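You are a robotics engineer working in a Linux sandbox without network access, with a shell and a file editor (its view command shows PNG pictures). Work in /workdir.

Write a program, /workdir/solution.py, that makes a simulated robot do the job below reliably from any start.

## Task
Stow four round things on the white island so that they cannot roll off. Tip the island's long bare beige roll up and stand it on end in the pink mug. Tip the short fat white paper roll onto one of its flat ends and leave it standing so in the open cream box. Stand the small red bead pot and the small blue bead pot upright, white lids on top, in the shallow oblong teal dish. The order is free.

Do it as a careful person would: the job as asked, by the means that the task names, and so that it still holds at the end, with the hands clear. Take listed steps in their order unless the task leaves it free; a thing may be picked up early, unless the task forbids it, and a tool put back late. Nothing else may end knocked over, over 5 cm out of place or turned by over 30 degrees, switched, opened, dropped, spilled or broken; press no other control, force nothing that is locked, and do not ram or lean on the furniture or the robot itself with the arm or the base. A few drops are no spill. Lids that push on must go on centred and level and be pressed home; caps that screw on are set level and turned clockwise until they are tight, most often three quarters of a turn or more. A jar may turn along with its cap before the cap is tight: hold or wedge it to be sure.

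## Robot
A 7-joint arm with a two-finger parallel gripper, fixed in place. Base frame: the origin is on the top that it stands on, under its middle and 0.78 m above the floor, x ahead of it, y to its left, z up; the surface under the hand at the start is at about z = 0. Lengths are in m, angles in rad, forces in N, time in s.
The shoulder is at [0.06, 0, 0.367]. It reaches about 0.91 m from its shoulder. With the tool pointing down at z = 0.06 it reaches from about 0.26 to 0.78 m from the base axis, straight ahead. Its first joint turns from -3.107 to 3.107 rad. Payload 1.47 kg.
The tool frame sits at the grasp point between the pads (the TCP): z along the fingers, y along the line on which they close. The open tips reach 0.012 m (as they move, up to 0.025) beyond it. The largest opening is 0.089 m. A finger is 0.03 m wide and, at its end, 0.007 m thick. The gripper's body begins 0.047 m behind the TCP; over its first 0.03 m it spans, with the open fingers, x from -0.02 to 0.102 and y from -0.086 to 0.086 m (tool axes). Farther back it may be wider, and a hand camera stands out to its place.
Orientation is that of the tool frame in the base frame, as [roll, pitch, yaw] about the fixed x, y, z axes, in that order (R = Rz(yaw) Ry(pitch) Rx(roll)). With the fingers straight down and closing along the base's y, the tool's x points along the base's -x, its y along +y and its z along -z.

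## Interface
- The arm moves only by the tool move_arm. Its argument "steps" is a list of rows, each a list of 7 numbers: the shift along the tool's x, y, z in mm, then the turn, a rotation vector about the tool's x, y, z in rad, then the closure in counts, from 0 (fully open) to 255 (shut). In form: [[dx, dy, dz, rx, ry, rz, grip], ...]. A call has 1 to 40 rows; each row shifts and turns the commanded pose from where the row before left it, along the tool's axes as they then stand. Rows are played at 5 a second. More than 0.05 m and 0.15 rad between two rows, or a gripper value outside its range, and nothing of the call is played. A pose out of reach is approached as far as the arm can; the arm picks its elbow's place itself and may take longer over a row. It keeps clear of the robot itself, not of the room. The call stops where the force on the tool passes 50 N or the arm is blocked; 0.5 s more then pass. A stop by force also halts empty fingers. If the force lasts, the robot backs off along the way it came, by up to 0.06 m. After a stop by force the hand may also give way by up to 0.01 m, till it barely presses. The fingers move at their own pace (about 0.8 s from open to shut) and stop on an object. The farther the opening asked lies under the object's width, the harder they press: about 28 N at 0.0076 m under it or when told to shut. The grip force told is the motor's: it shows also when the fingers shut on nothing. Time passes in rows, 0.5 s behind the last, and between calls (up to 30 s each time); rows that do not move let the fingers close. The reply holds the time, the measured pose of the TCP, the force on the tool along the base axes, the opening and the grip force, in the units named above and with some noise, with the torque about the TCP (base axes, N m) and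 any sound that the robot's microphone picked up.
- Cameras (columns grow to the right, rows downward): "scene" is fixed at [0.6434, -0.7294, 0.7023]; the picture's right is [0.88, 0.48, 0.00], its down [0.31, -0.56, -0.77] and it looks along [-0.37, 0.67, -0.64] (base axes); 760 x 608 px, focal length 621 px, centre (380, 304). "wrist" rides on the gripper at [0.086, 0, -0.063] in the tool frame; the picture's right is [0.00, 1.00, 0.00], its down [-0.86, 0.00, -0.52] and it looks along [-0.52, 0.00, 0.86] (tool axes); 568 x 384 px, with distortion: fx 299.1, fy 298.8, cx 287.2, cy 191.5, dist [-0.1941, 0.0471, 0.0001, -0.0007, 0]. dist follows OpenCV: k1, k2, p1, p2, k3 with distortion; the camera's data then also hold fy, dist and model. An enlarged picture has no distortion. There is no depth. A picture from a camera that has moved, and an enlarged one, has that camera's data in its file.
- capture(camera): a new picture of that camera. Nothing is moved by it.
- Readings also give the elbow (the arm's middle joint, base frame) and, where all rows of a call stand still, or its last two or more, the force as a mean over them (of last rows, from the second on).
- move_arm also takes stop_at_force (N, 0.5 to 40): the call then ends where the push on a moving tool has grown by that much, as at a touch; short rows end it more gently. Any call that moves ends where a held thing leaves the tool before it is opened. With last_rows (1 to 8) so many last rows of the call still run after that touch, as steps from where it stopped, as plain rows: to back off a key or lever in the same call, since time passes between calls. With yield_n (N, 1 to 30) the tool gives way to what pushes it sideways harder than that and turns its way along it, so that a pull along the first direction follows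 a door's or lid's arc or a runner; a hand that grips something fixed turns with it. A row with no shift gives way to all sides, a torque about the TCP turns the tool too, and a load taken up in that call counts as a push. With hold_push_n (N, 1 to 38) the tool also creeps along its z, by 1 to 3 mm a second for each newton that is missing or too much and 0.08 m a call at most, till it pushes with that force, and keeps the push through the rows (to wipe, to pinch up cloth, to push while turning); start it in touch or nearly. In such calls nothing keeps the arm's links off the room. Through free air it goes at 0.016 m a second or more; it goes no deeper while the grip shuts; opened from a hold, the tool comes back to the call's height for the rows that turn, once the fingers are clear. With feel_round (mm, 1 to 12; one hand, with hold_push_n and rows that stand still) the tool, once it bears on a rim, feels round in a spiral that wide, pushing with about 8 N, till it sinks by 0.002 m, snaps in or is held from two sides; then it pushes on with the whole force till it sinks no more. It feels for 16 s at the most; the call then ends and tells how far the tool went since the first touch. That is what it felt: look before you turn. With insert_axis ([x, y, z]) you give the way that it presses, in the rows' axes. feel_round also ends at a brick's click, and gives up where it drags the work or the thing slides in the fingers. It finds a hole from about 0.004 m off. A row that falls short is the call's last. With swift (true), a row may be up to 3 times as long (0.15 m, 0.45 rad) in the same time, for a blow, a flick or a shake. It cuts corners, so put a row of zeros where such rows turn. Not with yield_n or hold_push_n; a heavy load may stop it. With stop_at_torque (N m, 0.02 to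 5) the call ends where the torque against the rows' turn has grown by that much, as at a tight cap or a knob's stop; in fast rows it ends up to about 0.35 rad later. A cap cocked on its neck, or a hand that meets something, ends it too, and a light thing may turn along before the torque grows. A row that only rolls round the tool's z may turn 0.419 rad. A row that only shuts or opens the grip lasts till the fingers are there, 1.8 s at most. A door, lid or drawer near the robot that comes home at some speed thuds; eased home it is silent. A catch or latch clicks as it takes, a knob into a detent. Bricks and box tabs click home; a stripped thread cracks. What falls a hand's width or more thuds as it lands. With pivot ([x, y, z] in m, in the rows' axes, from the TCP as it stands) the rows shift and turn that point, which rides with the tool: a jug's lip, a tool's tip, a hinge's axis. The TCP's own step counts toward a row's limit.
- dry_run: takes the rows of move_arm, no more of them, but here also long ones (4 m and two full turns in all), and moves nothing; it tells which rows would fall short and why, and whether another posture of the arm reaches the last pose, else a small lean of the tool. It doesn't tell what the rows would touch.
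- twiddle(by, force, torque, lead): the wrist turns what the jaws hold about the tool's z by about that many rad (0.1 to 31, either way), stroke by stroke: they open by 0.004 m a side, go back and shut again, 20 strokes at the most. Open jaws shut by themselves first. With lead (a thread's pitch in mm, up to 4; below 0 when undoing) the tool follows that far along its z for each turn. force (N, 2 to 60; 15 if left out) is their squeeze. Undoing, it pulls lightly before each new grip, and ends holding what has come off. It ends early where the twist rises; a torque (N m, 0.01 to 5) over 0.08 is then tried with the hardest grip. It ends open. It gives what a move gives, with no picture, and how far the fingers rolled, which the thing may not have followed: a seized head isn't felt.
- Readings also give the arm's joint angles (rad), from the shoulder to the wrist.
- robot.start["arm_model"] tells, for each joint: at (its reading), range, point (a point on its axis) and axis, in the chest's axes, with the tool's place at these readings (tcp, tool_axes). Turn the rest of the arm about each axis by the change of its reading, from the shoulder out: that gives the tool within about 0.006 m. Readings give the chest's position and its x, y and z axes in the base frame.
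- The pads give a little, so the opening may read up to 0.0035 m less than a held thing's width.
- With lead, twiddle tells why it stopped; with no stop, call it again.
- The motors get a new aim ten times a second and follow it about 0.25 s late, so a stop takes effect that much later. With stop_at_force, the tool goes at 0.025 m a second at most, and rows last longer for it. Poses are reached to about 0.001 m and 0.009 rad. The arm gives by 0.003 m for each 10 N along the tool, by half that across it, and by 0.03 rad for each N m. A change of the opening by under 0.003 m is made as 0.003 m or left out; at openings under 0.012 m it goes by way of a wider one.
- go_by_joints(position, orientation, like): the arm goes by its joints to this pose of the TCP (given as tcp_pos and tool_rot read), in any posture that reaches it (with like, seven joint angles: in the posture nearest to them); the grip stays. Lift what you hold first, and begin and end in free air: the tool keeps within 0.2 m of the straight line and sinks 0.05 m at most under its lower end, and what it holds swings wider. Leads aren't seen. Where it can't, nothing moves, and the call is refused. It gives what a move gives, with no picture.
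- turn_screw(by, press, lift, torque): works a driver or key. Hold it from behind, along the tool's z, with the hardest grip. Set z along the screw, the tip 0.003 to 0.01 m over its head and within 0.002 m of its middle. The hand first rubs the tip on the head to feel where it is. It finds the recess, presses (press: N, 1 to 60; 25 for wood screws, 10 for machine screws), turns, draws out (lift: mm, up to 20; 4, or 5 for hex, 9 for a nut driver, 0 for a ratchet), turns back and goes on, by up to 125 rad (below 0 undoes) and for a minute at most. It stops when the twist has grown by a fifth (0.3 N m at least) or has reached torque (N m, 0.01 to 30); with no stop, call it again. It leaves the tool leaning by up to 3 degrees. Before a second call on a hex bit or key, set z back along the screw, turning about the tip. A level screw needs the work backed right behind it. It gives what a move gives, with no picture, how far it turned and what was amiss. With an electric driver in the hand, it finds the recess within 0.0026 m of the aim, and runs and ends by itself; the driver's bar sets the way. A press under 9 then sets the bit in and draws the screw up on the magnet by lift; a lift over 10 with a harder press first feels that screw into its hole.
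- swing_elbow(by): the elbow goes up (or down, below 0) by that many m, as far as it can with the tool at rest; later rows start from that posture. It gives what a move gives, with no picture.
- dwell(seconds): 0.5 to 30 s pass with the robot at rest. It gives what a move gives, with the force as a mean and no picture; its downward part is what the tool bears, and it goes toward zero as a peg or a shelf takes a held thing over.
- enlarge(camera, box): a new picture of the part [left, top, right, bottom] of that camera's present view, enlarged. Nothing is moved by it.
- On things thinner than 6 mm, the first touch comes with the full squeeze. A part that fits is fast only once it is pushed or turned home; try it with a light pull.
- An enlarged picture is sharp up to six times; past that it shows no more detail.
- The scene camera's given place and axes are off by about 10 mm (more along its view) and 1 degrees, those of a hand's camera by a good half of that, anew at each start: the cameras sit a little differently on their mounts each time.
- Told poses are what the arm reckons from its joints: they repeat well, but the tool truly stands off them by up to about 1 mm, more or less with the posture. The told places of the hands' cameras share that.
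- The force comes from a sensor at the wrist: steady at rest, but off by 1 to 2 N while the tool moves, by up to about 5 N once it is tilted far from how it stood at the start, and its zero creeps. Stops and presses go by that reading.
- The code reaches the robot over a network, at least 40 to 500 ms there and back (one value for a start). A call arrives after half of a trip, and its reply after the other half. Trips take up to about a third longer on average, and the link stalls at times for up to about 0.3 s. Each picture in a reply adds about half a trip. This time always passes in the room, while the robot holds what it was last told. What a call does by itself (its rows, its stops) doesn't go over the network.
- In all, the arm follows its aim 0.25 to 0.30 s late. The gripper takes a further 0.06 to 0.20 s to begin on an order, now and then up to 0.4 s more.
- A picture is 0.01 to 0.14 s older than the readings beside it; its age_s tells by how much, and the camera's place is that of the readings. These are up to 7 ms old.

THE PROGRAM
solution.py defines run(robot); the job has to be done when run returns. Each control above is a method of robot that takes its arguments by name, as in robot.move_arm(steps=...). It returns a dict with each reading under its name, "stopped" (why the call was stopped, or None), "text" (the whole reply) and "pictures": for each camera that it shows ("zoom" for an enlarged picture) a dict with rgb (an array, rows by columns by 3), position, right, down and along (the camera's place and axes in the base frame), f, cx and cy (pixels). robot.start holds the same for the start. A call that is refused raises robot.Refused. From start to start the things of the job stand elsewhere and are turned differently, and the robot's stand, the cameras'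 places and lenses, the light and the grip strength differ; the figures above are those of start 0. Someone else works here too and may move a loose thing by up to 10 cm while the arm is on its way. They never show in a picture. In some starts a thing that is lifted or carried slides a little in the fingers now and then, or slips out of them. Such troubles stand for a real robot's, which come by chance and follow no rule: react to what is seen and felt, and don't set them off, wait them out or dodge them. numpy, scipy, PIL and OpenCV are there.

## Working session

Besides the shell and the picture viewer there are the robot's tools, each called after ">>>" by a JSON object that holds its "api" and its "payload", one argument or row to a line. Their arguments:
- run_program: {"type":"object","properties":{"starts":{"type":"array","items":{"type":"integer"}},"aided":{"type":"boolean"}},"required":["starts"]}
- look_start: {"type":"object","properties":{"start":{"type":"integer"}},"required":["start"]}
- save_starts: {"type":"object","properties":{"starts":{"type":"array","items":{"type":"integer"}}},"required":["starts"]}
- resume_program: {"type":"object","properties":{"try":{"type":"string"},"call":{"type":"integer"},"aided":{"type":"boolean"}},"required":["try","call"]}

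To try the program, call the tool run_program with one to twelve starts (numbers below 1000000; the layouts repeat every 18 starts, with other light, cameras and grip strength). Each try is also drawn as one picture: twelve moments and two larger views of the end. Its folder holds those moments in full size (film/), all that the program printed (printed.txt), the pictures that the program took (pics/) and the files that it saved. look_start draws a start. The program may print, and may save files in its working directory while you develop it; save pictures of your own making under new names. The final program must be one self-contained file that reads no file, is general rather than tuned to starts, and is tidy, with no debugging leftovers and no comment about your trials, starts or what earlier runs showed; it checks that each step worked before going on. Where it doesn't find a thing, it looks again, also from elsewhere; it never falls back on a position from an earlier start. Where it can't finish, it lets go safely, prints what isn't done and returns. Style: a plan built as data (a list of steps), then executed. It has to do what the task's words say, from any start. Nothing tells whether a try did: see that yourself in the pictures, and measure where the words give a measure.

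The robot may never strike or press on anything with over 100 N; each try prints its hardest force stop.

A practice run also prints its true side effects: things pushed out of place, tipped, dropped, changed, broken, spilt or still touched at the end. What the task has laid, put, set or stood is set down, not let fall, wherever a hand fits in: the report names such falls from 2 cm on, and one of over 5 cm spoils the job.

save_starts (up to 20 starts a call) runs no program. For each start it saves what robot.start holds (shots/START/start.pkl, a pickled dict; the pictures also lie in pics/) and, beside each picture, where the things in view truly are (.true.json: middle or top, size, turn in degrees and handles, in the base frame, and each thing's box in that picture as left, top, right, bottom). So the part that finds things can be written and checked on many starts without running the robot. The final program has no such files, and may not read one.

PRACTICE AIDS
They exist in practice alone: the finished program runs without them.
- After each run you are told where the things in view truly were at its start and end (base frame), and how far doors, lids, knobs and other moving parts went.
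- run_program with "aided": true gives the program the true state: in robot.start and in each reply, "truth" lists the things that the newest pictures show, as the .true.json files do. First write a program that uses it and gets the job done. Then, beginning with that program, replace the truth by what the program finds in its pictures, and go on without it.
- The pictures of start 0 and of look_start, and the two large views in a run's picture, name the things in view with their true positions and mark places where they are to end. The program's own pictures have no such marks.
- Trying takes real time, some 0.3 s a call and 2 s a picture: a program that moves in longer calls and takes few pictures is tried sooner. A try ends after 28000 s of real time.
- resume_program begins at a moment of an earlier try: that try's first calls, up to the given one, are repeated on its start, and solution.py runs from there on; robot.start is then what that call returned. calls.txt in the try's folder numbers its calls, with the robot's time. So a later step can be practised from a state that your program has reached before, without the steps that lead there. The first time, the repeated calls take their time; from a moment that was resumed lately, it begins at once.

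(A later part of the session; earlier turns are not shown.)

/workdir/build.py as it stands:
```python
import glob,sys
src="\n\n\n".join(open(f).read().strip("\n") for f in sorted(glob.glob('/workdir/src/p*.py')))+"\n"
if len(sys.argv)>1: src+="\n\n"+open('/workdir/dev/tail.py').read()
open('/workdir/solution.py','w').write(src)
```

>>> {"api": "run_program", "payload": {
  "starts": [1,2,3,5,6],
  "aided": true
}}

```text
start 1: the program ran to its end; ended at 331 s after 171 calls; force stops 0; side effects: none; picture: runs/011_start1/film.png
truly, at the start (base frame, m): bracelet roll middle [0.79, -0.138, 0.021], turned 117.0 degrees; mug middle [0.526, -0.287, 0.048], turned -176.0 degrees; till roll middle [0.647, -0.254, 0.033], turned 82.0 degrees; small gift box middle [0.482, -0.149, 0.023], turned 74.0 degrees; sealed bead pot middle [0.762, 0.311, 0.032], turned -50.0 degrees; sorting dish middle [0.468, 0.03, 0.013], turned 20.0 degrees; sealed bead pot middle [0.658, -0.016, 0.032], turned 90.0 degrees; bangle middle [0.292, 0.212, 0.013], turned -142.0 degrees; bangle middle [0.295, 0.131, 0.013], turned -108.0 degrees; bangle middle [0.205, 0.215, 0.013], turned -154.0 degrees; bangle tray middle [0.25, 0.13, 0.013], turned -90.0 degrees; bangle middle [0.204, 0.128, 0.013], turned 162.0 degrees; bangle middle [0.29, 0.044, 0.013], turned -146.0 degrees
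truly, at the end (base frame, m): bracelet roll middle [0.546, -0.288, 0.142], turned 87.0 degrees; mug middle [0.526, -0.287, 0.048], turned -176.0 degrees; till roll middle [0.482, -0.15, 0.044], turned -86.0 degrees; small gift box middle [0.482, -0.149, 0.023], turned 74.0 degrees; sealed bead pot middle [0.503, 0.043, 0.037], turned -70.0 degrees; sorting dish middle [0.468, 0.03, 0.013], turned 20.0 degrees; sealed bead pot middle [0.427, 0.016, 0.037], turned 77.0 degrees
truly, parts that move: hat stretcher block slides from -22 (shut) to 0 (open) mm: 0 at the start, 0 to 0 on the way, 0 at the end; snap press lever turns from 0 (shut) to 48 (open) degrees: -0 at the start, -0 to -0 on the way, -0 at the end; hat stretcher crank turns from 0 (shut) to 360 (open) degrees: 0 at the start, 0 to 0 on the way, 0 at the end; hat stretcher nut slides from -1 (shut) to 26 (open) mm: 0 at the start, 0 to 0 on the way, 0 at the end; tagging gun trigger slides from 0 (shut) to 10 (open) mm: -0 at the start, -0 to -0 on the way, -0 at the end
red pot: it has slipped out of the fingers
end 330 s, cpu 63 pics 72 MB 399

start 2: the program ran to its end; ended at 371 s after 214 calls; force stops 0; side effects: none; picture: runs/011_start2/film.png
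truly, at the start (base frame, m): bracelet roll middle [-0.013, 0.498, 0.021], turned 100.0 degrees; mug middle [0.352, 0.392, 0.048], turned -78.0 degrees; till roll middle [0.232, 0.454, 0.033], turned 82.0 degrees; small gift box middle [0.482, 0.404, 0.023], turned 171.0 degrees; sealed bead pot middle [0.311, 0.186, 0.032], turned -106.0 degrees; sorting dish middle [0.474, -0.004, 0.013], turned -46.0 degrees; sealed bead pot middle [0.296, 0.269, 0.032], turned 161.0 degrees; bangle middle [0.655, 0.119, 0.013], turned 72.0 degrees; bangle middle [0.658, 0.039, 0.013], turned 38.0 degrees
truly, at the end (base frame, m): bracelet roll middle [0.352, 0.407, 0.142], turned -60.0 degrees; mug middle [0.352, 0.392, 0.048], turned -78.0 degrees; till roll middle [0.481, 0.402, 0.044], turned 61.0 degrees; small gift box middle [0.482, 0.404, 0.023], turned 171.0 degrees; sealed bead pot middle [0.445, 0.021, 0.037], turned -132.0 degrees; sorting dish middle [0.474, -0.004, 0.013], turned -46.0 degrees; sealed bead pot middle [0.501, -0.034, 0.037], turned 119.0 degrees; bangle middle [0.658, 0.039, 0.013], turned 38.0 degrees
truly, parts that move: hat stretcher block slides from -22 (shut) to 0 (open) mm: 0 at the start, 0 to 0 on the way, 0 at the end; hat stretcher crank turns from 0 (shut) to 360 (open) degrees: 0 at the start, 0 to 0 on the way, 0 at the end; hat stretcher nut slides from -1 (shut) to 26 (open) mm: 0 at the start, 0 to 0 on the way, 0 at the end
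long roll: it has slipped out of the fingers
long roll: it has slipped out of the fingers
end 370 s, cpu 79 pics 89 MB 479

start 3: the program ran to its end; ended at 605 s after 339 calls; force stops 0; side effects: none; picture: runs/011_start3/film.png
truly, at the start (base frame, m): bracelet roll middle [0.908, 0.052, 0.021], turned 121.0 degrees; mug middle [0.642, -0.053, 0.048], turned 134.0 degrees; till roll middle [0.656, 0.104, 0.033], turned -56.0 degrees; small gift box middle [0.476, 0.181, 0.023], turned -122.0 degrees; sealed bead pot middle [0.694, 0.224, 0.032], turned 81.0 degrees; sorting dish middle [0.457, 0.478, 0.013], turned 169.0 degrees; sealed bead pot middle [0.596, 0.336, 0.032], turned 108.0 degrees; sunglasses middle [0.36, 0.052, 0.024], turned -78.0 degrees; hat stretcher block middle [0.57, -0.296, 0.182], slid to 0.0 (shut -0.022, open 0.0); earring holder middle [0.348, -0.11, 0.02], turned -100.0 degrees; hat stretcher crank middle [0.377, -0.245, 0.032], turned to 0.0 degrees (shut 0.0, open 360.0); small gift box lid middle [0.2, -0.04, 0.039], turned -96.0 degrees; bangle middle [0.29, 0.244, 0.013], turned -146.0 degrees; small gift box middle [0.2, -0.04, 0.023], turned -96.0 degrees
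truly, at the end (base frame, m): bracelet roll middle [0.908, 0.052, 0.021], turned 121.0 degrees; mug middle [0.642, -0.053, 0.048], turned 134.0 degrees; till roll middle [0.477, 0.179, 0.044], turned 128.0 degrees; small gift box middle [0.476, 0.181, 0.023], turned -122.0 degrees; sealed bead pot middle [0.421, 0.486, 0.037], turned 89.0 degrees; sorting dish middle [0.457, 0.478, 0.013], turned 169.0 degrees; sealed bead pot middle [0.495, 0.47, 0.037], turned 114.0 degrees; sunglasses middle [0.36, 0.052, 0.024], turned -78.0 degrees; bangle middle [0.29, 0.244, 0.013], turned -146.0 degrees; bangle middle [0.295, 0.331, 0.013], turned -108.0 degrees
truly, parts that move: hat stretcher block slides from -22 (shut) to 0 (open) mm: 0 at the start, 0 to 0 on the way, 0 at the end; hat stretcher crank turns from 0 (shut) to 360 (open) degrees: 0 at the start, 0 to 0 on the way, 0 at the end; snap press lever turns from 0 (shut) to 48 (open) degrees: -0 at the start, -0 to -0 on the way, -0 at the end; snap press ram slides from 0 (shut) to 40 (open) mm: -0 at the start, -0 to -0 on the way, -0 at the end; tagging gun trigger slides from 0 (shut) to 10 (open) mm: -0 at the start, -0 to -0 on the way, -0 at the end
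long roll: the hand finds no way to take it
long roll: the hand finds no way to take it
long roll: the hand finds no way to take it
long roll: the hand finds no way to take it
long roll: the hand finds no way to take it
long roll: the hand finds no way to take it
long roll: the arm finds no clear way
long roll: the hand finds no way to take it
long roll: the hand finds no way to take it
long roll: the hand finds no way to take it
long roll: the hand finds no way to take it
long roll: the hand finds no way to take it
self.tour(aims, 3, self.album))
                ~~~~~~~~~^^^^^^^^^^^^^^^^^^^^^
  File "solution.py", line 1563, in tour
    pictures.append(self.take("wrist"))
                    ~~~~~~~~~^^^^^^^^^
  File "solution.py", line 1523, in take
    return self.picture(camera, self.driver.robot.capture(camera=camera)["pictures"][camera])
                                ~~~~~~~~~~~~~~~~~~~~~~~~~^^^^^^^^^^^^^^^
  File "solution.py", line 1820, in call
    if len(shots) > 170: raise KeyError('too many pictures')
                         ^^^^^^^^^^^^^^^^^^^^^^^^^^^^^^^^^^^
KeyError: 'too many pictures'

end 605 s, cpu 208 pics 171 MB 557

start 5: the program ran to its end; ended at 259 s after 142 calls; force stops 0; side effects: none; picture: runs/011_start5/film.png
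truly, at the start (base frame, m): bracelet roll middle [0.656, -0.472, 0.021], turned -106.0 degrees; mug middle [0.353, -0.48, 0.048], turned 167.0 degrees; till roll middle [0.624, -0.271, 0.033], turned 18.0 degrees; small gift box middle [0.49, -0.187, 0.023], turned 142.0 degrees; sealed bead pot middle [0.723, -0.249, 0.032], turned -36.0 degrees; sorting dish middle [0.699, -0.007, 0.013], turned 177.0 degrees; sealed bead pot middle [0.774, -0.149, 0.032], turned 3.0 degrees; hat stretcher block middle [0.194, -0.612, 0.182], slid to 0.0 (shut -0.022, open 0.0); sunglasses middle [0.291, -0.218, 0.024], turned -123.0 degrees; earring holder middle [0.169, -0.324, 0.02], turned -145.0 degrees; small gift box lid middle [0.113, -0.17, 0.039], turned -141.0 degrees; hat stretcher crank middle [0.094, -0.44, 0.032], turned to 0.0 degrees (shut 0.0, open 360.0); small gift box middle [0.113, -0.17, 0.023], turned -141.0 degrees
truly, at the end (base frame, m): bracelet roll middle [0.365, -0.487, 0.142], turned 2.0 degrees; mug middle [0.353, -0.48, 0.048], turned 167.0 degrees; till roll middle [0.49, -0.188, 0.044], turned 55.0 degrees; small gift box middle [0.49, -0.187, 0.023], turned 142.0 degrees; sealed bead pot middle [0.737, -0.011, 0.037], turned -11.0 degrees; sorting dish middle [0.699, -0.007, 0.013], turned 177.0 degrees; sealed bead pot middle [0.653, -0.008, 0.037], turned 21.0 degrees; hat stretcher block middle [0.194, -0.612, 0.182], slid to 0.0 (shut -0.022, open 0.0)
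truly, parts that move: hat stretcher block slides from -22 (shut) to 0 (open) mm: 0 at the start, 0 to 0 on the way, 0 at the end; hat stretcher crank turns from 0 (shut) to 360 (open) degrees: 0 at the start, 0 to 0 on the way, 0 at the end
end 258 s, cpu 59 pics 62 MB 412

start 6: the program ran to its end; ended at 238 s after 153 calls; force stops 0; side effects: none; picture: runs/011_start6/film.png
truly, at the start (base frame, m): bracelet roll middle [0.588, -0.619, 0.021], turned -59.0 degrees; mug middle [0.383, -0.473, 0.048], turned -48.0 degrees; till roll middle [0.546, -0.363, 0.033], turned -69.0 degrees; small gift box middle [0.429, -0.256, 0.023], turned 49.0 degrees; sealed bead pot middle [0.624, -0.247, 0.032], turned -143.0 degrees; sorting dish middle [0.699, -0.111, 0.013], turned -101.0 degrees; sealed bead pot middle [0.74, 0.057, 0.032], turned 90.0 degrees; sunglasses middle [0.291, -0.218, 0.024], turned -123.0 degrees; hat stretcher block middle [0.194, -0.612, 0.182], slid to 0.0 (shut -0.022, open 0.0); earring holder middle [0.169, -0.324, 0.02], turned -145.0 degrees; hat stretcher crank middle [0.094, -0.44, 0.032], turned to 0.0 degrees (shut 0.0, open 360.0); small gift box lid middle [0.113, -0.17, 0.039], turned -141.0 degrees; small gift box middle [0.113, -0.17, 0.023], turned -141.0 degrees; bangle middle [0.377, -0.033, 0.013], turned 169.0 degrees
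truly, at the end (base frame, m): bracelet roll middle [0.368, -0.458, 0.142], turned -80.0 degrees; mug middle [0.383, -0.473, 0.048], turned -48.0 degrees; till roll middle [0.426, -0.255, 0.044], turned -17.0 degrees; small gift box middle [0.429, -0.256, 0.023], turned 49.0 degrees; sealed bead pot middle [0.708, -0.076, 0.037], turned -101.0 degrees; sorting dish middle [0.699, -0.111, 0.013], turned -101.0 degrees; sealed bead pot middle [0.691, -0.156, 0.037], turned 79.0 degrees; bangle middle [0.443, 0.026, 0.013], turned -153.0 degrees; bangle middle [0.376, 0.088, 0.013], turned 117.0 degrees; bangle middle [0.497, 0.085, 0.013], turned 173.0 degrees; bangle tray middle [0.41, 0.057, 0.013], turned -135.0 degrees; bangle middle [0.377, -0.033, 0.013], turned 169.0 degrees; bangle middle [0.438, 0.149, 0.013], turned 162.0 degrees; bangle middle [0.318, 0.026, 0.013], turned 110.0 degrees
truly, parts that move: hat stretcher block slides from -22 (shut) to 0 (open) mm: 0 at the start, 0 to 0 on the way, 0 at the end; hat stretcher crank turns from 0 (shut) to 360 (open) degrees: 0 at the start, 0 to 0 on the way, 0 at the end
red pot: the fingers have not closed on it
end 238 s, cpu 59 pics 68 MB 421
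```

```bash
cd /workdir && wc -l src/*.py dev/tail.py build.py && cat src/p1_base.py src/p2_arm.py
```

```text
  207 src/p1_base.py
  420 src/p2_arm.py
  382 src/p3_vision.py
  244 src/p4_world.py
  243 src/p5_plan.py
  115 src/p6_eyes.py
  184 src/p7_job.py
   63 dev/tail.py
    4 build.py
 1862 total
"""Stows four round things: the long roll in the mug, the paper roll in the box, two bead pots in the dish.

The things are found by fitting their shapes to the pictures of both cameras, which also calibrates the
cameras. Whatever else stands on the island is carved out of the same pictures as a height map. Each step
of PLAN is then planned against that model, carried out, and checked in new pictures.
Lengths are in m and angles in rad; a pose is a 4 x 4 matrix in the base frame.
"""
from copy import copy
from dataclasses import dataclass, replace
from functools import cache, cached_property

import cv2
import numpy as np
from scipy import ndimage
from scipy.optimize import least_squares
from scipy.spatial.transform import Rotation

# ---------------------------------------------------------------------------------------------- the job

PLAN = [
    {"thing": "red pot", "into": "dish"},
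    {"thing": "blue pot", "into": "dish"},
    {"thing": "paper roll", "into": "box"},
    {"thing": "long roll", "into": "mug"},
]


@dataclass(frozen=True)
class Prism:
    """A rounded rectangle, drawn out along its own z from low to high."""
    half_x: float
    half_y: float
    corner: float
    low: float
    high: float
    shift_x: float = 0.0

    def distance(self, points):
        x = np.abs(points[..., 0] - self.shift_x) - self.half_x + self.corner
        y = np.abs(points[..., 1]) - self.half_y + self.corner
        side = np.hypot(np.maximum(x, 0), np.maximum(y, 0)) + np.minimum(np.maximum(x, y), 0) - self.corner
        end = np.maximum(self.low - points[..., 2], points[..., 2] - self.high)
        return np.hypot(np.maximum(side, 0), np.maximum(end, 0)) + np.minimum(np.maximum(side, end), 0)

    @cache
    def outline(self, count):
        """Evenly spaced points round the rectangle, anticlockwise, and their outward normals."""
        angles = (np.arange(360) + 0.5) * np.pi / 180
        normals = np.column_stack([np.cos(angles), np.sin(angles)])
        points = np.sign(normals) * [self.half_x - self.corner, self.half_y - self.corner] + self.corner * normals
        gone = np.cumsum(norm(points - np.roll(points, 1, axis=0)))
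        at = (np.arange(count) + 0.5) * gone[-1] / count
        points, normals = (np.column_stack([np.interp(at, gone, c, period=gone[-1]) for c in v.T])
                           for v in (points, normals))
        return points + [self.shift_x, 0], normals


def cylinder(radius, low, high):
    return Prism(radius, radius, radius, low, high)


@dataclass(frozen=True)
class Part:
    """A part of a thing as a camera sees it: the colours of its side and ends (None where they don't show)."""
    shape: Prism
    side: str = None
    bottom: str = None
    top: str = None
    edged: bool = True


@dataclass(frozen=True)
class Kind:
    """A thing's shape about its own middle, with z along the axis that is upright when it is stowed.
    A turn about z by period leaves it as it was; a period of 0 means that any turn does."""
    body: Prism
    parts: tuple
    period: float = 0.0
    hollow: Prism = None
    handle: Prism = None
    has_lid: bool = False

    @property
    def reach(self):
        return float(np.linalg.norm([self.body.half_x, self.body.half_y, self.body.high]))

    @property
    def colours(self):
        return {colour for part in self.parts for colour in (part.side, part.bottom, part.top) if colour}

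    @property
    def search_step(self):
        return float(np.clip(0.15 * self.reach, 0.008, 0.014))

    def distance(self, points):
        d = self.body.distance(points)
        if self.handle:
            d = np.minimum(d, self.handle.distance(points))
        return np.maximum(d, -self.hollow.distance(points)) if self.hollow else d


def plain(body, colour, *details, **options):
    return Kind(body, (Part(body, colour, colour, colour), *details), **options)


def bead_pot(colour):
    parts = (Part(cylinder(0.0163, -0.031, 0.021), colour, colour),
             Part(cylinder(0.0173, 0.021, 0.032), "grey", top="grey"))
    return Kind(cylinder(0.018, -0.032, 0.032), parts, has_lid=True)


def mug():
    parts = (Part(cylinder(0.037, -0.0475, 0.0475), "pink", top="grey"),
             Part(Prism(0.005, 0.005, 0.005, -0.010, 0.028, 0.069), "pink", top="pink", edged=False))
    return Kind(cylinder(0.039, -0.0475, 0.0475), parts, 2 * np.pi, cylinder(0.034, -0.0405, 1),
                Prism(0.021, 0.009, 0.004, -0.03, 0.04, 0.057))


KINDS = {
    "dish": plain(Prism(0.085, 0.065, 0.012, -0.0125, 0.0125), "teal", period=np.pi,
                  hollow=Prism(0.080, 0.060, 0.008, -0.0085, 1)),
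    "mug": mug(),
    "box": plain(Prism(0.055, 0.055, 0.003, -0.0225, 0.0225), "beige", period=np.pi / 2,
                 hollow=Prism(0.052, 0.052, 0.001, -0.0195, 1)),
    "red pot": bead_pot("red"),
    "blue pot": bead_pot("blue"),
    "long roll": plain(cylinder(0.021, -0.135, 0.135), "beige",
                       *(Part(cylinder(0.018, z - 0.002, z + 0.002), "dark", edged=False) for z in (-0.112, 0.112))),
    "paper roll": plain(cylinder(0.033, -0.040, 0.040), "white",
                        Part(cylinder(0.005, -0.040, 0.040), bottom="dark", top="dark", edged=False)),
}


class Trouble(Exception):
    """A part of a step did not work."""


# ---------------------------------------------------------------------------------------------- geometry

EAST, NORTH, UP = np.eye(3)


def dot(a, b):
    return np.einsum("...i,...i->...", a, b)


def norm(v):
    return np.sqrt(dot(v, v))


def unit(v):
    return v / np.maximum(norm(v), 1e-12)[..., None]


def turned(v, axis, angle):
    """Turns v about an axis that is square to it."""
    angle = np.asarray(angle)[..., None]
    return np.cos(angle) * v + np.sin(angle) * np.cross(axis, v)


def angle_about(axis, a, b):
    return np.arctan2(dot(np.cross(a, b), axis), dot(a, b))


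def wrapped(angle):
    return (angle + np.pi) % (2 * np.pi) - np.pi


def pose_of(origin, x, z):
    """The pose(s) with this origin and z axis, and an x axis as near to x as can be."""
    origin, x, z = np.broadcast_arrays(np.asarray(origin, float), x, z)
    z = unit(z)
    y = unit(np.cross(z, x))
    pose = np.zeros(origin.shape[:-1] + (4, 4))
    pose[..., :3, :] = np.stack([np.cross(y, z), y, z, origin], axis=-1)
    pose[..., 3, 3] = 1
    return pose


def shifted(pose, by):
    by = np.asarray(by, float)
    out = np.broadcast_to(pose, np.broadcast_shapes(pose.shape[:-2], by.shape[:-1]) + (4, 4)).copy()
    out[..., :3, 3] += by
    return out


def carried(pose, points):
    """Points given in a pose's axes, in the axes that the pose is given in."""
    return points @ np.swapaxes(pose[..., :3, :3], -1, -2) + pose[..., None, :3, 3]


def turn_between(a, b):
    """The rotation vector, in the base axes, that takes pose a's axes to pose b's."""
    return Rotation.from_matrix(b[..., :3, :3] @ np.swapaxes(a[..., :3, :3], -1, -2)).as_rotvec()


def roll_pitch_yaw(pose):
    yaw = np.arctan2(pose[1, 0], pose[0, 0])
    rest = Rotation.from_rotvec(-yaw * UP).as_matrix() @ pose[:3, :3]
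    return [float(np.arctan2(-rest[1, 2], rest[1, 1])), float(np.arctan2(-rest[2, 0], rest[0, 0])), float(yaw)]


def grid_of(*ranges):
    """All combinations of the given values, as one flat array for each range."""
    return [g.ravel() for g in np.meshgrid(*ranges, indexing="ij")]


# ---------------------------------------------------------------------------------------------- the robot's body

OPEN_GAP = 0.0888
PAD_HALF_WIDTH, PAD_LENGTH = 0.015, 0.039

# Capsules round the links: link, two end points and a radius. A link's axes are its own joint's axis, the
# next joint's axis and their cross product; its origin is the next joint's point.
LINK_CAPSULES = [
    (0, (-0.22, 0, 0), (0, 0, 0), 0.052),
    (0, (0, 0, 0), (0, 0.06, 0), 0.055),
    (1, (0.075, -0.293, 0), (0.075, -0.21, 0), 0.055),
    (1, (0.075, -0.21, 0), (0, -0.16, 0), 0.052),
    (1, (0, -0.16, 0), (0, -0.08, 0), 0.050),
    (2, (-0.08, 0, 0.052), (0, 0.02, 0), 0.055),
    (2, (0, 0.02, 0), (0, -0.065, 0), 0.052),
    (3, (-0.07, -0.343, 0.078), (-0.07, -0.25, 0), 0.048),
    (3, (-0.07, -0.25, 0), (0, -0.245, 0), 0.048),
    (4, (-0.245, 0, 0), (-0.145, 0, 0), 0.046),
    (4, (-0.145, 0, 0), (-0.07, -0.048, 0), 0.038),
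    (4, (-0.07, -0.048, 0), (0, -0.045, 0), 0.038),
    (4, (0, -0.045, 0), (0, 0.03, 0), 0.044),
    (5, (0.015, -0.097, 0.076), (0, -0.1, 0), 0.046),
    (5, (0.01, -0.075, 0.06), (0, -0.05, 0.02), 0.035),
    (5, (0, -0.1, 0), (0, -0.02, 0), 0.042),
]

# The robot's stand: plate, foot and pole, each with the place of its middle.
STAND = [
    (Prism(0.142, 0.172, 0.002, 0.066, 0.102), (0, 0.04, 0)),
    (cylinder(0.125, 0, 0.07), (0, 0, 0)),
    (cylinder(0.047, 0.1, 0.125), (-0.1, 0.17, 0)),
    (cylinder(0.030, 0.1, 2.0), (-0.1, 0.17, 0)),
]


def balls_at(radius, xs, ys, zs):
    x, y, z = grid_of(xs, ys, zs)
    return np.column_stack([x, y, z, np.full(len(x), radius)])


def balls_along(radius, a, b, spacing):
    count = int(np.ceil(norm(np.subtract(a, b)) / spacing)) + 1
    return np.column_stack([np.linspace(a, b, count), np.full(count, radius)])


# Balls (x, y, z, radius) that fill the gripper's body, the block on its back and the camera on its stalk.
PALM = np.vstack([
    balls_at(0.012, [-0.009, 0.019], np.linspace(-0.04, 0.04, 5), [-0.058]),
    balls_at(0.029, [0.004], [-0.025, 0, 0.025], [-0.08]),
    balls_at(0.036, [0.002], [-0.018, 0.018], [-0.11]),
    balls_at(0.041, [0], [-0.012, 0.012], [-0.14, -0.165]),
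    balls_at(0.014, [-0.045], [-0.007, 0.007], [-0.09, -0.11]),
    balls_at(0.021, [0.0925], [0], [-0.082]),
    balls_along(0.008, (0.07, 0, -0.097), (0.045, 0, -0.114), 0.016),
])


def tip_reach(gap):
    """How far the finger tips stand beyond the TCP at this opening."""
    return np.sqrt(0.055 ** 2 - (gap / 2 - 0.009) ** 2) - 0.0301


def finger_balls(gap):
    inner, tip = gap / 2, tip_reach(gap)
    pivot = np.array([0, inner + 0.0115, tip - 0.045])
    knuckle = np.array([0, np.interp(gap, [0, 0.042, OPEN_GAP], [0.047, 0.065, 0.080]),
                        np.interp(gap, [0, 0.042, OPEN_GAP], [-0.044, -0.049, -0.068])])
    one = np.vstack([
        balls_at(0.0035, [-0.0125, 0, 0.0125], [inner + 0.0035], tip - np.linspace(0.003, 0.0355, 4)),
        balls_at(0.005, [-0.004, 0.004], [inner + 0.009], tip - np.array([0.013, 0.024, 0.035])),
        balls_at(0.008, [-0.007, 0.007], [pivot[1]], [pivot[2]]),
        np.column_stack([np.linspace(pivot, knuckle, 4)[1:], np.full(3, 0.008)]),
        balls_at(0.009, [0], [(knuckle[1] + 0.045) / 2], [(knuckle[2] - 0.085) / 2]),
    ])
    return np.vstack([one, one * [1, -1, 1, 1]])


def hand_balls(gap):
    return np.vstack([finger_balls(gap), PALM])


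def thing_balls(kind):
    """Balls that fill a round thing, in its own axes."""
    radius, half = kind.body.corner, kind.body.high
    around = np.linspace(0, 2 * np.pi, 12, endpoint=False)
    ring = (radius - 0.004) * np.column_stack([np.cos(around), np.sin(around)])
    rims = [np.column_stack([ring, np.full((12, 2), [end * (half - 0.004), 0.004])]) for end in (-1, 1)]
    return np.vstack([balls_along(radius, (0, 0, radius - half), (0, 0, half - radius), 0.016)] + rims)


def moved_balls(pose, balls):
    centres = carried(pose, balls[:, :3])
    return np.concatenate([centres, np.broadcast_to(balls[:, 3:], centres.shape[:-1] + (1,))], axis=-1)


def loaded_hand(kind, hold):
    """Balls that fill the hand and a thing that has the pose hold in the tool's axes."""
    return np.vstack([hand_balls(2 * kind.body.corner), moved_balls(hold, thing_balls(kind))])


class Arm:
    """The arm's kinematics. Neighbouring joint axes are square to each other, so each joint's angle is the
    angle between the axis before it and the axis after it."""

    def __init__(self, start):
        model, chest = start["arm_model"], np.array(start["chest axes"])
        points = np.vstack([model["point"], model["tcp"]]) @ chest + start["chest position"]
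        axes = unit(np.vstack([EAST, np.vstack([model["axis"], model["tool_axes"][0]]) @ chest]))
        self.low, self.high = np.array(model["range"]).T
        self.zero = np.array(model["at"]) - angle_about(axes[1:-1], axes[:-2], axes[2:])
        self.shoulder = points[0]
        frames = np.stack([axes[1:-1], axes[2:], np.cross(axes[1:-1], axes[2:])], axis=1)
        self.offsets = np.einsum("kij,kj->ki", frames, np.diff(points, axis=0))
        upper = self.offsets[1, 1] + self.offsets[2, 0] - 1j * self.offsets[2, 2]
        fore = self.offsets[3, 1] + self.offsets[4, 0] + 1j * self.offsets[3, 2]
        self.lengths, self.slants = np.abs([upper, fore]), np.angle([upper, fore])
        self.stretched = self.zero[3] + self.slants[0] - self.slants[1]
        chains = [(link, balls_along(r, a, b, r)) for link, a, b, r in LINK_CAPSULES]
        self.balls = np.vstack([balls for _, balls in chains])
        self.link = np.concatenate([np.full(len(balls), link) for link, balls in chains])

    def frames(self, q):
        """The origins (.., 7, 3) and axes (.., 7, 3, 3) of the links."""
        q = np.asarray(q, float)
        before, own = (np.broadcast_to(v, q.shape[:-1] + (3,)) for v in (EAST, UP))
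        point, origins, frames = self.shoulder, [], []
        for k in range(7):
            before, own = own, turned(before, own, q[..., k] - self.zero[k])
            frames.append(np.stack([before, own, np.cross(before, own)], axis=-2))
            point = point + self.offsets[k] @ frames[-1]
            origins.append(point)
        return np.stack(origins, axis=-2), np.stack(frames, axis=-3)

    def body(self, q):
        """The tool's pose and the balls round the links."""
        origins, frames = self.frames(q)
        centres = origins[..., self.link, :] + np.einsum("bi,...bij->...bj", self.balls[:, :3],
                                                         frames[..., self.link, :, :])
        radii = np.broadcast_to(self.balls[:, 3:], centres.shape[:-1] + (1,))
        tool = pose_of(origins[..., 6, :], frames[..., 6, 1, :], frames[..., 6, 0, :])
        return tool, np.concatenate([centres, radii], axis=-1)

    def leeway(self, q):
        """How far a posture is from the joints' ends and from the stretched elbow."""
        return np.minimum(np.minimum(q - self.low, self.high - q).min(axis=-1), q[..., 3] - self.stretched - 0.1)

    def may_reach(self, poses):
        way = poses[..., :3, 3] - self.shoulder
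        along = dot(way, poses[..., :3, 2])
        across = np.sqrt(np.maximum(dot(way, way) - along ** 2, 0))
        wrist = np.hypot(along - self.offsets[5, 1] - self.offsets[6, 0], across - abs(self.offsets[5, 2]))
        return wrist < self.lengths.sum() - 0.004

    def postures(self, poses, now):
        """Postures (n, m, 7) that reach each of n poses, with how awkward each is (inf where there is none)."""
        tool_x, a6, tcp = (poses[:, None, :3, k] for k in (0, 2, 3))
        a5 = turned(tool_x, a6, np.tile(np.linspace(-np.pi, np.pi, 60, endpoint=False), 2))
        side = np.repeat([1, -1], 60)
        wrist = tcp - (self.offsets[5, 1] + self.offsets[6, 0]) * a6 - self.offsets[5, 2] * np.cross(a5, a6)
        span, line = norm(wrist - self.shoulder), unit(wrist - self.shoulder)
        upper, fore = self.lengths
        with np.errstate(invalid="ignore", divide="ignore"):
            rise = np.arccos((span ** 2 + upper ** 2 - fore ** 2) / (2 * span * upper)) + self.slants[0]
            fall = np.arccos((span ** 2 + fore ** 2 - upper ** 2) / (2 * span * fore)) - self.slants[1]
            square = a5 - dot(a5, line)[..., None] * line
            swivel = side * np.arccos(-dot(a5, line) / (np.tan(fall) * norm(square)))
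        a3 = np.cross(line, turned(unit(square), line, swivel))
        a2, a4 = turned(line, a3, -rise), turned(line, a3, fall)
        a1 = unit(np.cross(UP, a2))
        families = []
        for a1 in (a1, -a1):
            axes = np.stack(np.broadcast_arrays(EAST, UP, a1, a2, a3, a4, a5, a6, tool_x), axis=-2)
            families.append(wrapped(self.zero + angle_about(axes[..., 1:-1, :], axes[..., :-2, :], axes[..., 2:, :])))
        q = np.concatenate(families, axis=1)
        leeway = self.leeway(q)
        sag = np.tile(np.maximum(0.7 + dot(turned(line, a3, np.pi / 2), UP), 0), 2)
        awkward = (1.5 * sag + 0.12 * norm(q - now) + 2 * np.maximum(0.4 - leeway, 0)
                   + 0.5 * np.maximum(np.abs(q[..., 2]) - 1.4, 0) + 0.3 * np.maximum(np.abs(q[..., 4]) - 1.8, 0))
        return q, np.where(leeway > 0.1, awkward, np.inf)

    def follow(self, q, start, end):
        """The postures (n, steps, 7) that the arm takes on straight ways from postures q at poses start to
        poses end, and whether it gets there with leeway."""
        count = max(2, int(np.ceil(norm(end[..., :3, 3] - start[..., :3, 3]).max() / 0.015)))
        track, good = [q], np.ones(len(q), bool)
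        for part in np.linspace(0, 1, count + 1)[1:]:
            aim = shifted(end, (1 - part) * (start[..., :3, 3] - end[..., :3, 3]))
            for _ in range(3):
                origins, frames = self.frames(q)
                tool = pose_of(origins[:, 6], frames[:, 6, 1], frames[:, 6, 0])
                error = np.hstack([aim[..., :3, 3] - origins[:, 6], turn_between(tool, aim)])
                points = np.concatenate([np.broadcast_to(self.shoulder, (len(q), 1, 3)), origins[:, :6]], axis=1)
                rates = np.concatenate([np.cross(frames[:, :, 0], origins[:, 6:] - points), frames[:, :, 0]], axis=2)
                gram = np.swapaxes(rates, 1, 2) @ rates + 1e-5 * np.eye(6)
                q = q + np.clip((rates @ np.linalg.solve(gram, error[..., None]))[..., 0], -0.3, 0.3)
            good &= (norm(error) < 0.002) & (self.leeway(q) > 0.07) & (np.abs(q - track[-1]).max(axis=1) < 0.3)
            track.append(q)
        return np.stack(track, axis=1), good

    def own_room(self, links, hand):
        """How far the arm's outer parts (balls of the links and of the hand) keep from its inner ones."""
        def between(a, b):
            a, b = np.float32(a), np.float32(b)
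            squares = (dot(a[..., :3], a[..., :3])[..., None] + dot(b[..., :3], b[..., :3])[..., None, :]
                       - 2 * a[..., :3] @ np.swapaxes(b[..., :3], -1, -2))
            return (np.sqrt(np.maximum(squares, 0)) - a[..., 3, None] - b[..., None, :, 3]).min(axis=(-1, -2))

        inner = links[..., self.link <= 1, :]
        at_wrist = (self.link >= 4) & (self.balls[:, 0] > -0.1)
        wrist, forearm = links[..., at_wrist, :], links[..., (self.link >= 2) & ~at_wrist, :]
        return np.minimum.reduce([between(wrist, inner), between(hand, inner), between(hand, forearm) + 0.015])


# ---------------------------------------------------------------------------------------------- free space

CELL = 0.01
MAP_LOW, MAP_SHAPE = np.array([-0.7, -1.1, 0.0]), (195, 220, 46)
UNSEEN_NEAR, UNSEEN_FAR = 0.26, 0.45


class Space:
    """What the robot must keep clear of: the island's top, its own stand, the known things and the clutter."""

    def __init__(self, arm):
        self.arm = arm
        self.things, self.held = {}, None
        self.set_clutter(np.full(MAP_SHAPE[:2], UNSEEN_NEAR))

    def set_clutter(self, heights):
        """Makes a grid of the distances to a map of heights."""
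        self.heights, levels = heights, np.arange(MAP_SHAPE[2], dtype=np.float32)
        self.clutter = np.full(MAP_SHAPE, 99, np.float32)
        for level in range(MAP_SHAPE[2]):
            free = np.uint8((heights < level * CELL) | (heights == 0))
            beside, within = (cv2.distanceTransform(mask, cv2.DIST_L2, 5).clip(0, 99) for mask in (free, 1 - free))
            np.minimum(self.clutter, np.hypot(beside[..., None], np.maximum(levels - level, 0)), out=self.clutter)
            self.clutter[..., level] -= np.minimum(within, heights / CELL - level + 1) * (1 - free)
        self.clutter = CELL * (self.clutter - 0.5)

    def holding(self, name):
        other = copy(self)
        other.held = name
        return other

    def clutter_distance(self, points):
        cells = (points - MAP_LOW) / CELL
        above = np.maximum(points[..., 2] - (MAP_SHAPE[2] - 1) * CELL, 0)
        return ndimage.map_coordinates(self.clutter, np.moveaxis(cells, -1, 0), order=1, mode="nearest") + above

    def room(self, balls, ignore=(), top=True, stand=True):
        """For each ball, how far it keeps from everything."""
        centres = balls[..., :3]
        d = self.clutter_distance(centres)
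        if top:
            d = np.minimum(d, centres[..., 2])
        if stand:
            near = np.hypot(centres[..., 0], centres[..., 1] - 0.04) < 0.38
            d[near] = np.minimum.reduce([d[near]] + [p.distance(centres[near] - at) for p, at in STAND])
        for name, pose in self.things.items():
            if name not in ignore and name != self.held:
                near = norm(centres - pose[:3, 3]) < KINDS[name].reach + 0.13
                d[near] = np.minimum(d[near], KINDS[name].distance((centres[near] - pose[:3, 3]) @ pose[:3, :3]))
        return d - balls[..., 3]

    def least_room(self, poses, balls, **options):
        """For each of many poses, how far a body that fills these balls keeps from everything."""
        parts = np.array_split(poses, len(poses) // 1000 + 1)
        return np.concatenate([self.room(moved_balls(some, balls), **options).min(axis=-1) for some in parts])

    def arm_room(self, q, hand):
        """How far the links keep from everything, and the robot from itself; also the hand's balls at q."""
        tool, links = self.arm.body(q)
        hand = moved_balls(tool, hand)
        outer = self.room(links[..., self.arm.link >= 1, :]).min(axis=-1)
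        return np.minimum(outer, self.arm.own_room(links, hand)), hand

    def route(self, start, goal, hand, rng):
        """Postures between which the arm can go straight in its joints from start to goal, or None."""
        def rooms(corners, count):
            part = np.linspace(0, 1, count, endpoint=False)[:, None]
            q = corners[:, :-1, None] + part * np.diff(corners, axis=1)[:, :, None]
            q = np.concatenate([q.reshape(len(corners), -1, 7), corners[:, -1:]], axis=1)
            links, balls = self.arm_room(q, hand)
            strides = norm(np.diff(balls[..., :3], axis=1)).max(axis=-1)
            return np.minimum(links, self.room(balls).min(axis=-1)), strides

        def lack(corners, count, wanted):
            room, strides = rooms(corners, count)
            gone = np.concatenate([np.zeros((len(corners), 1)), np.cumsum(strides, axis=1)], axis=1)
            needed = np.minimum(wanted, np.minimum(room[:, :1] + 0.1 * gone, room[:, -1:] + 0.1 * (gone[:, -1:] - gone)))
            return np.maximum(needed - room - 0.002, 0), gone[:, -1]

        best = np.linspace(start, goal, 4)
        if not lack(best[None], 20, 0.035)[0].any():
            return best[[0, -1]]
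        spread = 0.3 + 0.15 * np.abs(goal - start)
        for attempt in range(16):
            corners = np.repeat(best[None], 60, axis=0)
            jitter = rng.normal(size=(59, 2, 7)) + rng.normal(size=(59, 1, 7))
            corners[1:, 1:3] += jitter * spread * rng.uniform(0.05, 1, (59, 1, 1)) ** 2
            corners[:, 1:3] = np.clip(corners[:, 1:3], self.arm.low + 0.15, self.arm.high - 0.15)
            corners[:, 1:3, 3] = np.maximum(corners[:, 1:3, 3], self.arm.stretched + 0.2)
            short, length = lack(corners, 9, 0.045)
            cost = length + 0.1 * norm(np.diff(corners, axis=1)).sum(axis=1) + 40 * short.max(axis=1) + 3 * short.sum(axis=1)
            best = corners[np.argmin(cost)]
            if attempt >= 2 and not lack(best[None], 30, 0.03 if attempt < 8 else 0.018)[0].any():
                return best
        return None


# ---------------------------------------------------------------------------------------------- moving

class Driver:
    """Sends moves to the robot, and keeps its latest readings and the pose of what it holds."""

    def __init__(self, robot, space):
        self.robot, self.space, self.arm = robot, space, space.arm
        self.reading = robot.start
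        self.closure, self.hold = 0, None
        self.rng = np.random.default_rng(0)

    @property
    def pose(self):
        x, _, z = Rotation.from_euler("xyz", self.reading["tool_rot"]).as_matrix().T
        return pose_of(self.reading["tcp_pos"], x, z)

    @property
    def joints(self):
        return np.array(self.reading["joint angles"])

    @property
    def gap(self):
        return self.reading["finger_gap"]

    @property
    def hand(self):
        return loaded_hand(KINDS[self.space.held], self.hold) if self.space.held else hand_balls(self.gap)

    def note(self, reading):
        """Takes in a reply of the robot. Tells why the move was stopped, if it was."""
        self.reading, name = reading, self.space.held
        if name:
            self.space.things[name] = self.pose @ self.hold
            if self.gap < 2 * KINDS[name].body.corner - 0.012:
                self.space.held = None
                raise Trouble("it has slipped out of the fingers")
        return reading["stopped"]

    def carry(self, name, pose):
        """Takes note that a thing with about this pose is clamped between the pads."""
        hold = np.linalg.inv(self.pose) @ pose
        self.space.held, self.hold = name, pose_of(hold[:3, 3] * [1, 0, 1], NORTH, hold[:3, 2] * [1, 0, 1])
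        self.note(self.reading)

    def grip(self, gap):
        """Sets the fingers' opening, which lets go of what they hold. An opening of 0 squeezes."""
        self.closure = int(np.clip(round(255 * (1 - gap / 0.0905)) - 2, 0, 255)) if gap > 0 else 255
        self.space.held = None
        self.note(self.robot.move_arm(steps=[[0, 0, 0, 0, 0, 0, self.closure]]))

    def wait(self, seconds):
        self.note(self.robot.dwell(seconds=seconds))

    def slide(self, goal, stride=0.02, **options):
        """Goes straight to a pose. Tells why the move was stopped, if it was."""
        start = self.pose
        way = start[:3, :3].T @ (goal[:3, 3] - start[:3, 3])
        turn = start[:3, :3].T @ turn_between(start, goal)
        count = int(np.clip(np.ceil(max(norm(way) / stride, norm(turn) / 0.08)), 1, 40))
        shifts = Rotation.from_rotvec(-np.arange(count)[:, None] * turn / count).apply(way * 1000 / count)
        steps = [[*shift.tolist(), *(turn / count).tolist(), self.closure] for shift in shifts]
        return self.note(self.robot.move_arm(steps=steps, **options))

    def hop(self, goal, longest):
        """Goes by the joints towards a posture, no farther than keeps the tool near a straight line.
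        Tells whether that was all the way, and whether the arm took the posture asked for."""
        start = self.joints
        for part in (1, 0.75, 0.5, 0.35, 0.25, 0.15, 0.1):
            track = np.linspace(start, start + part * (goal - start), 9)
            tools = self.arm.body(track)[0]
            places = tools[:, :3, 3]
            bow = norm(places - np.linspace(places[0], places[-1], 9)).max()
            sink = places[[0, -1], 2].min() - places[:, 2].min()
            if np.abs(track[-1] - start).max() < longest and bow < 0.06 and sink < 0.02:
                break
        stopped = self.note(self.robot.go_by_joints(position=places[-1].tolist(), orientation=roll_pitch_yaw(tools[-1]),
                                                    like=track[-1].tolist()))
        if stopped:
            raise Trouble(stopped)
        return part == 1, np.abs(self.joints - track[-1]).max() < 0.2

    def retreat(self):
        """Feels its way a little farther from things: up, or back along the fingers, or between the two."""
        start, back = self.pose, -self.pose[:3, 2]
        ends = shifted(start, 0.05 * unit(np.array([UP, UP + back, back + 0.1 * UP])))
        track, good = self.arm.follow(np.tile(self.joints, (3, 1)), start, ends)
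        links, hand = self.space.arm_room(track[:, 1:], self.hand)
        room = np.minimum(links, self.space.room(hand).min(axis=-1)).mean(axis=1)
        if good.any():
            self.slide(ends[np.argmax(np.where(good, room, -np.inf))], 0.005, stop_at_force=6)

    def travel(self, goal):
        """Goes to a posture along a clear route."""
        for longest in (1.5, 0.7, 0.4):
            corners = self.space.route(self.joints, goal, self.hand, self.rng)
            if corners is None:
                self.retreat()
                continue
            ahead, on_route = list(corners[1:]), True
            while ahead and on_route:
                try:
                    arrived, on_route = self.hop(ahead[0], longest)
                except self.robot.Refused:
                    break
                if arrived and on_route:
                    ahead.pop(0)
            if not ahead:
                return
        raise Trouble("the arm finds no clear way")
```

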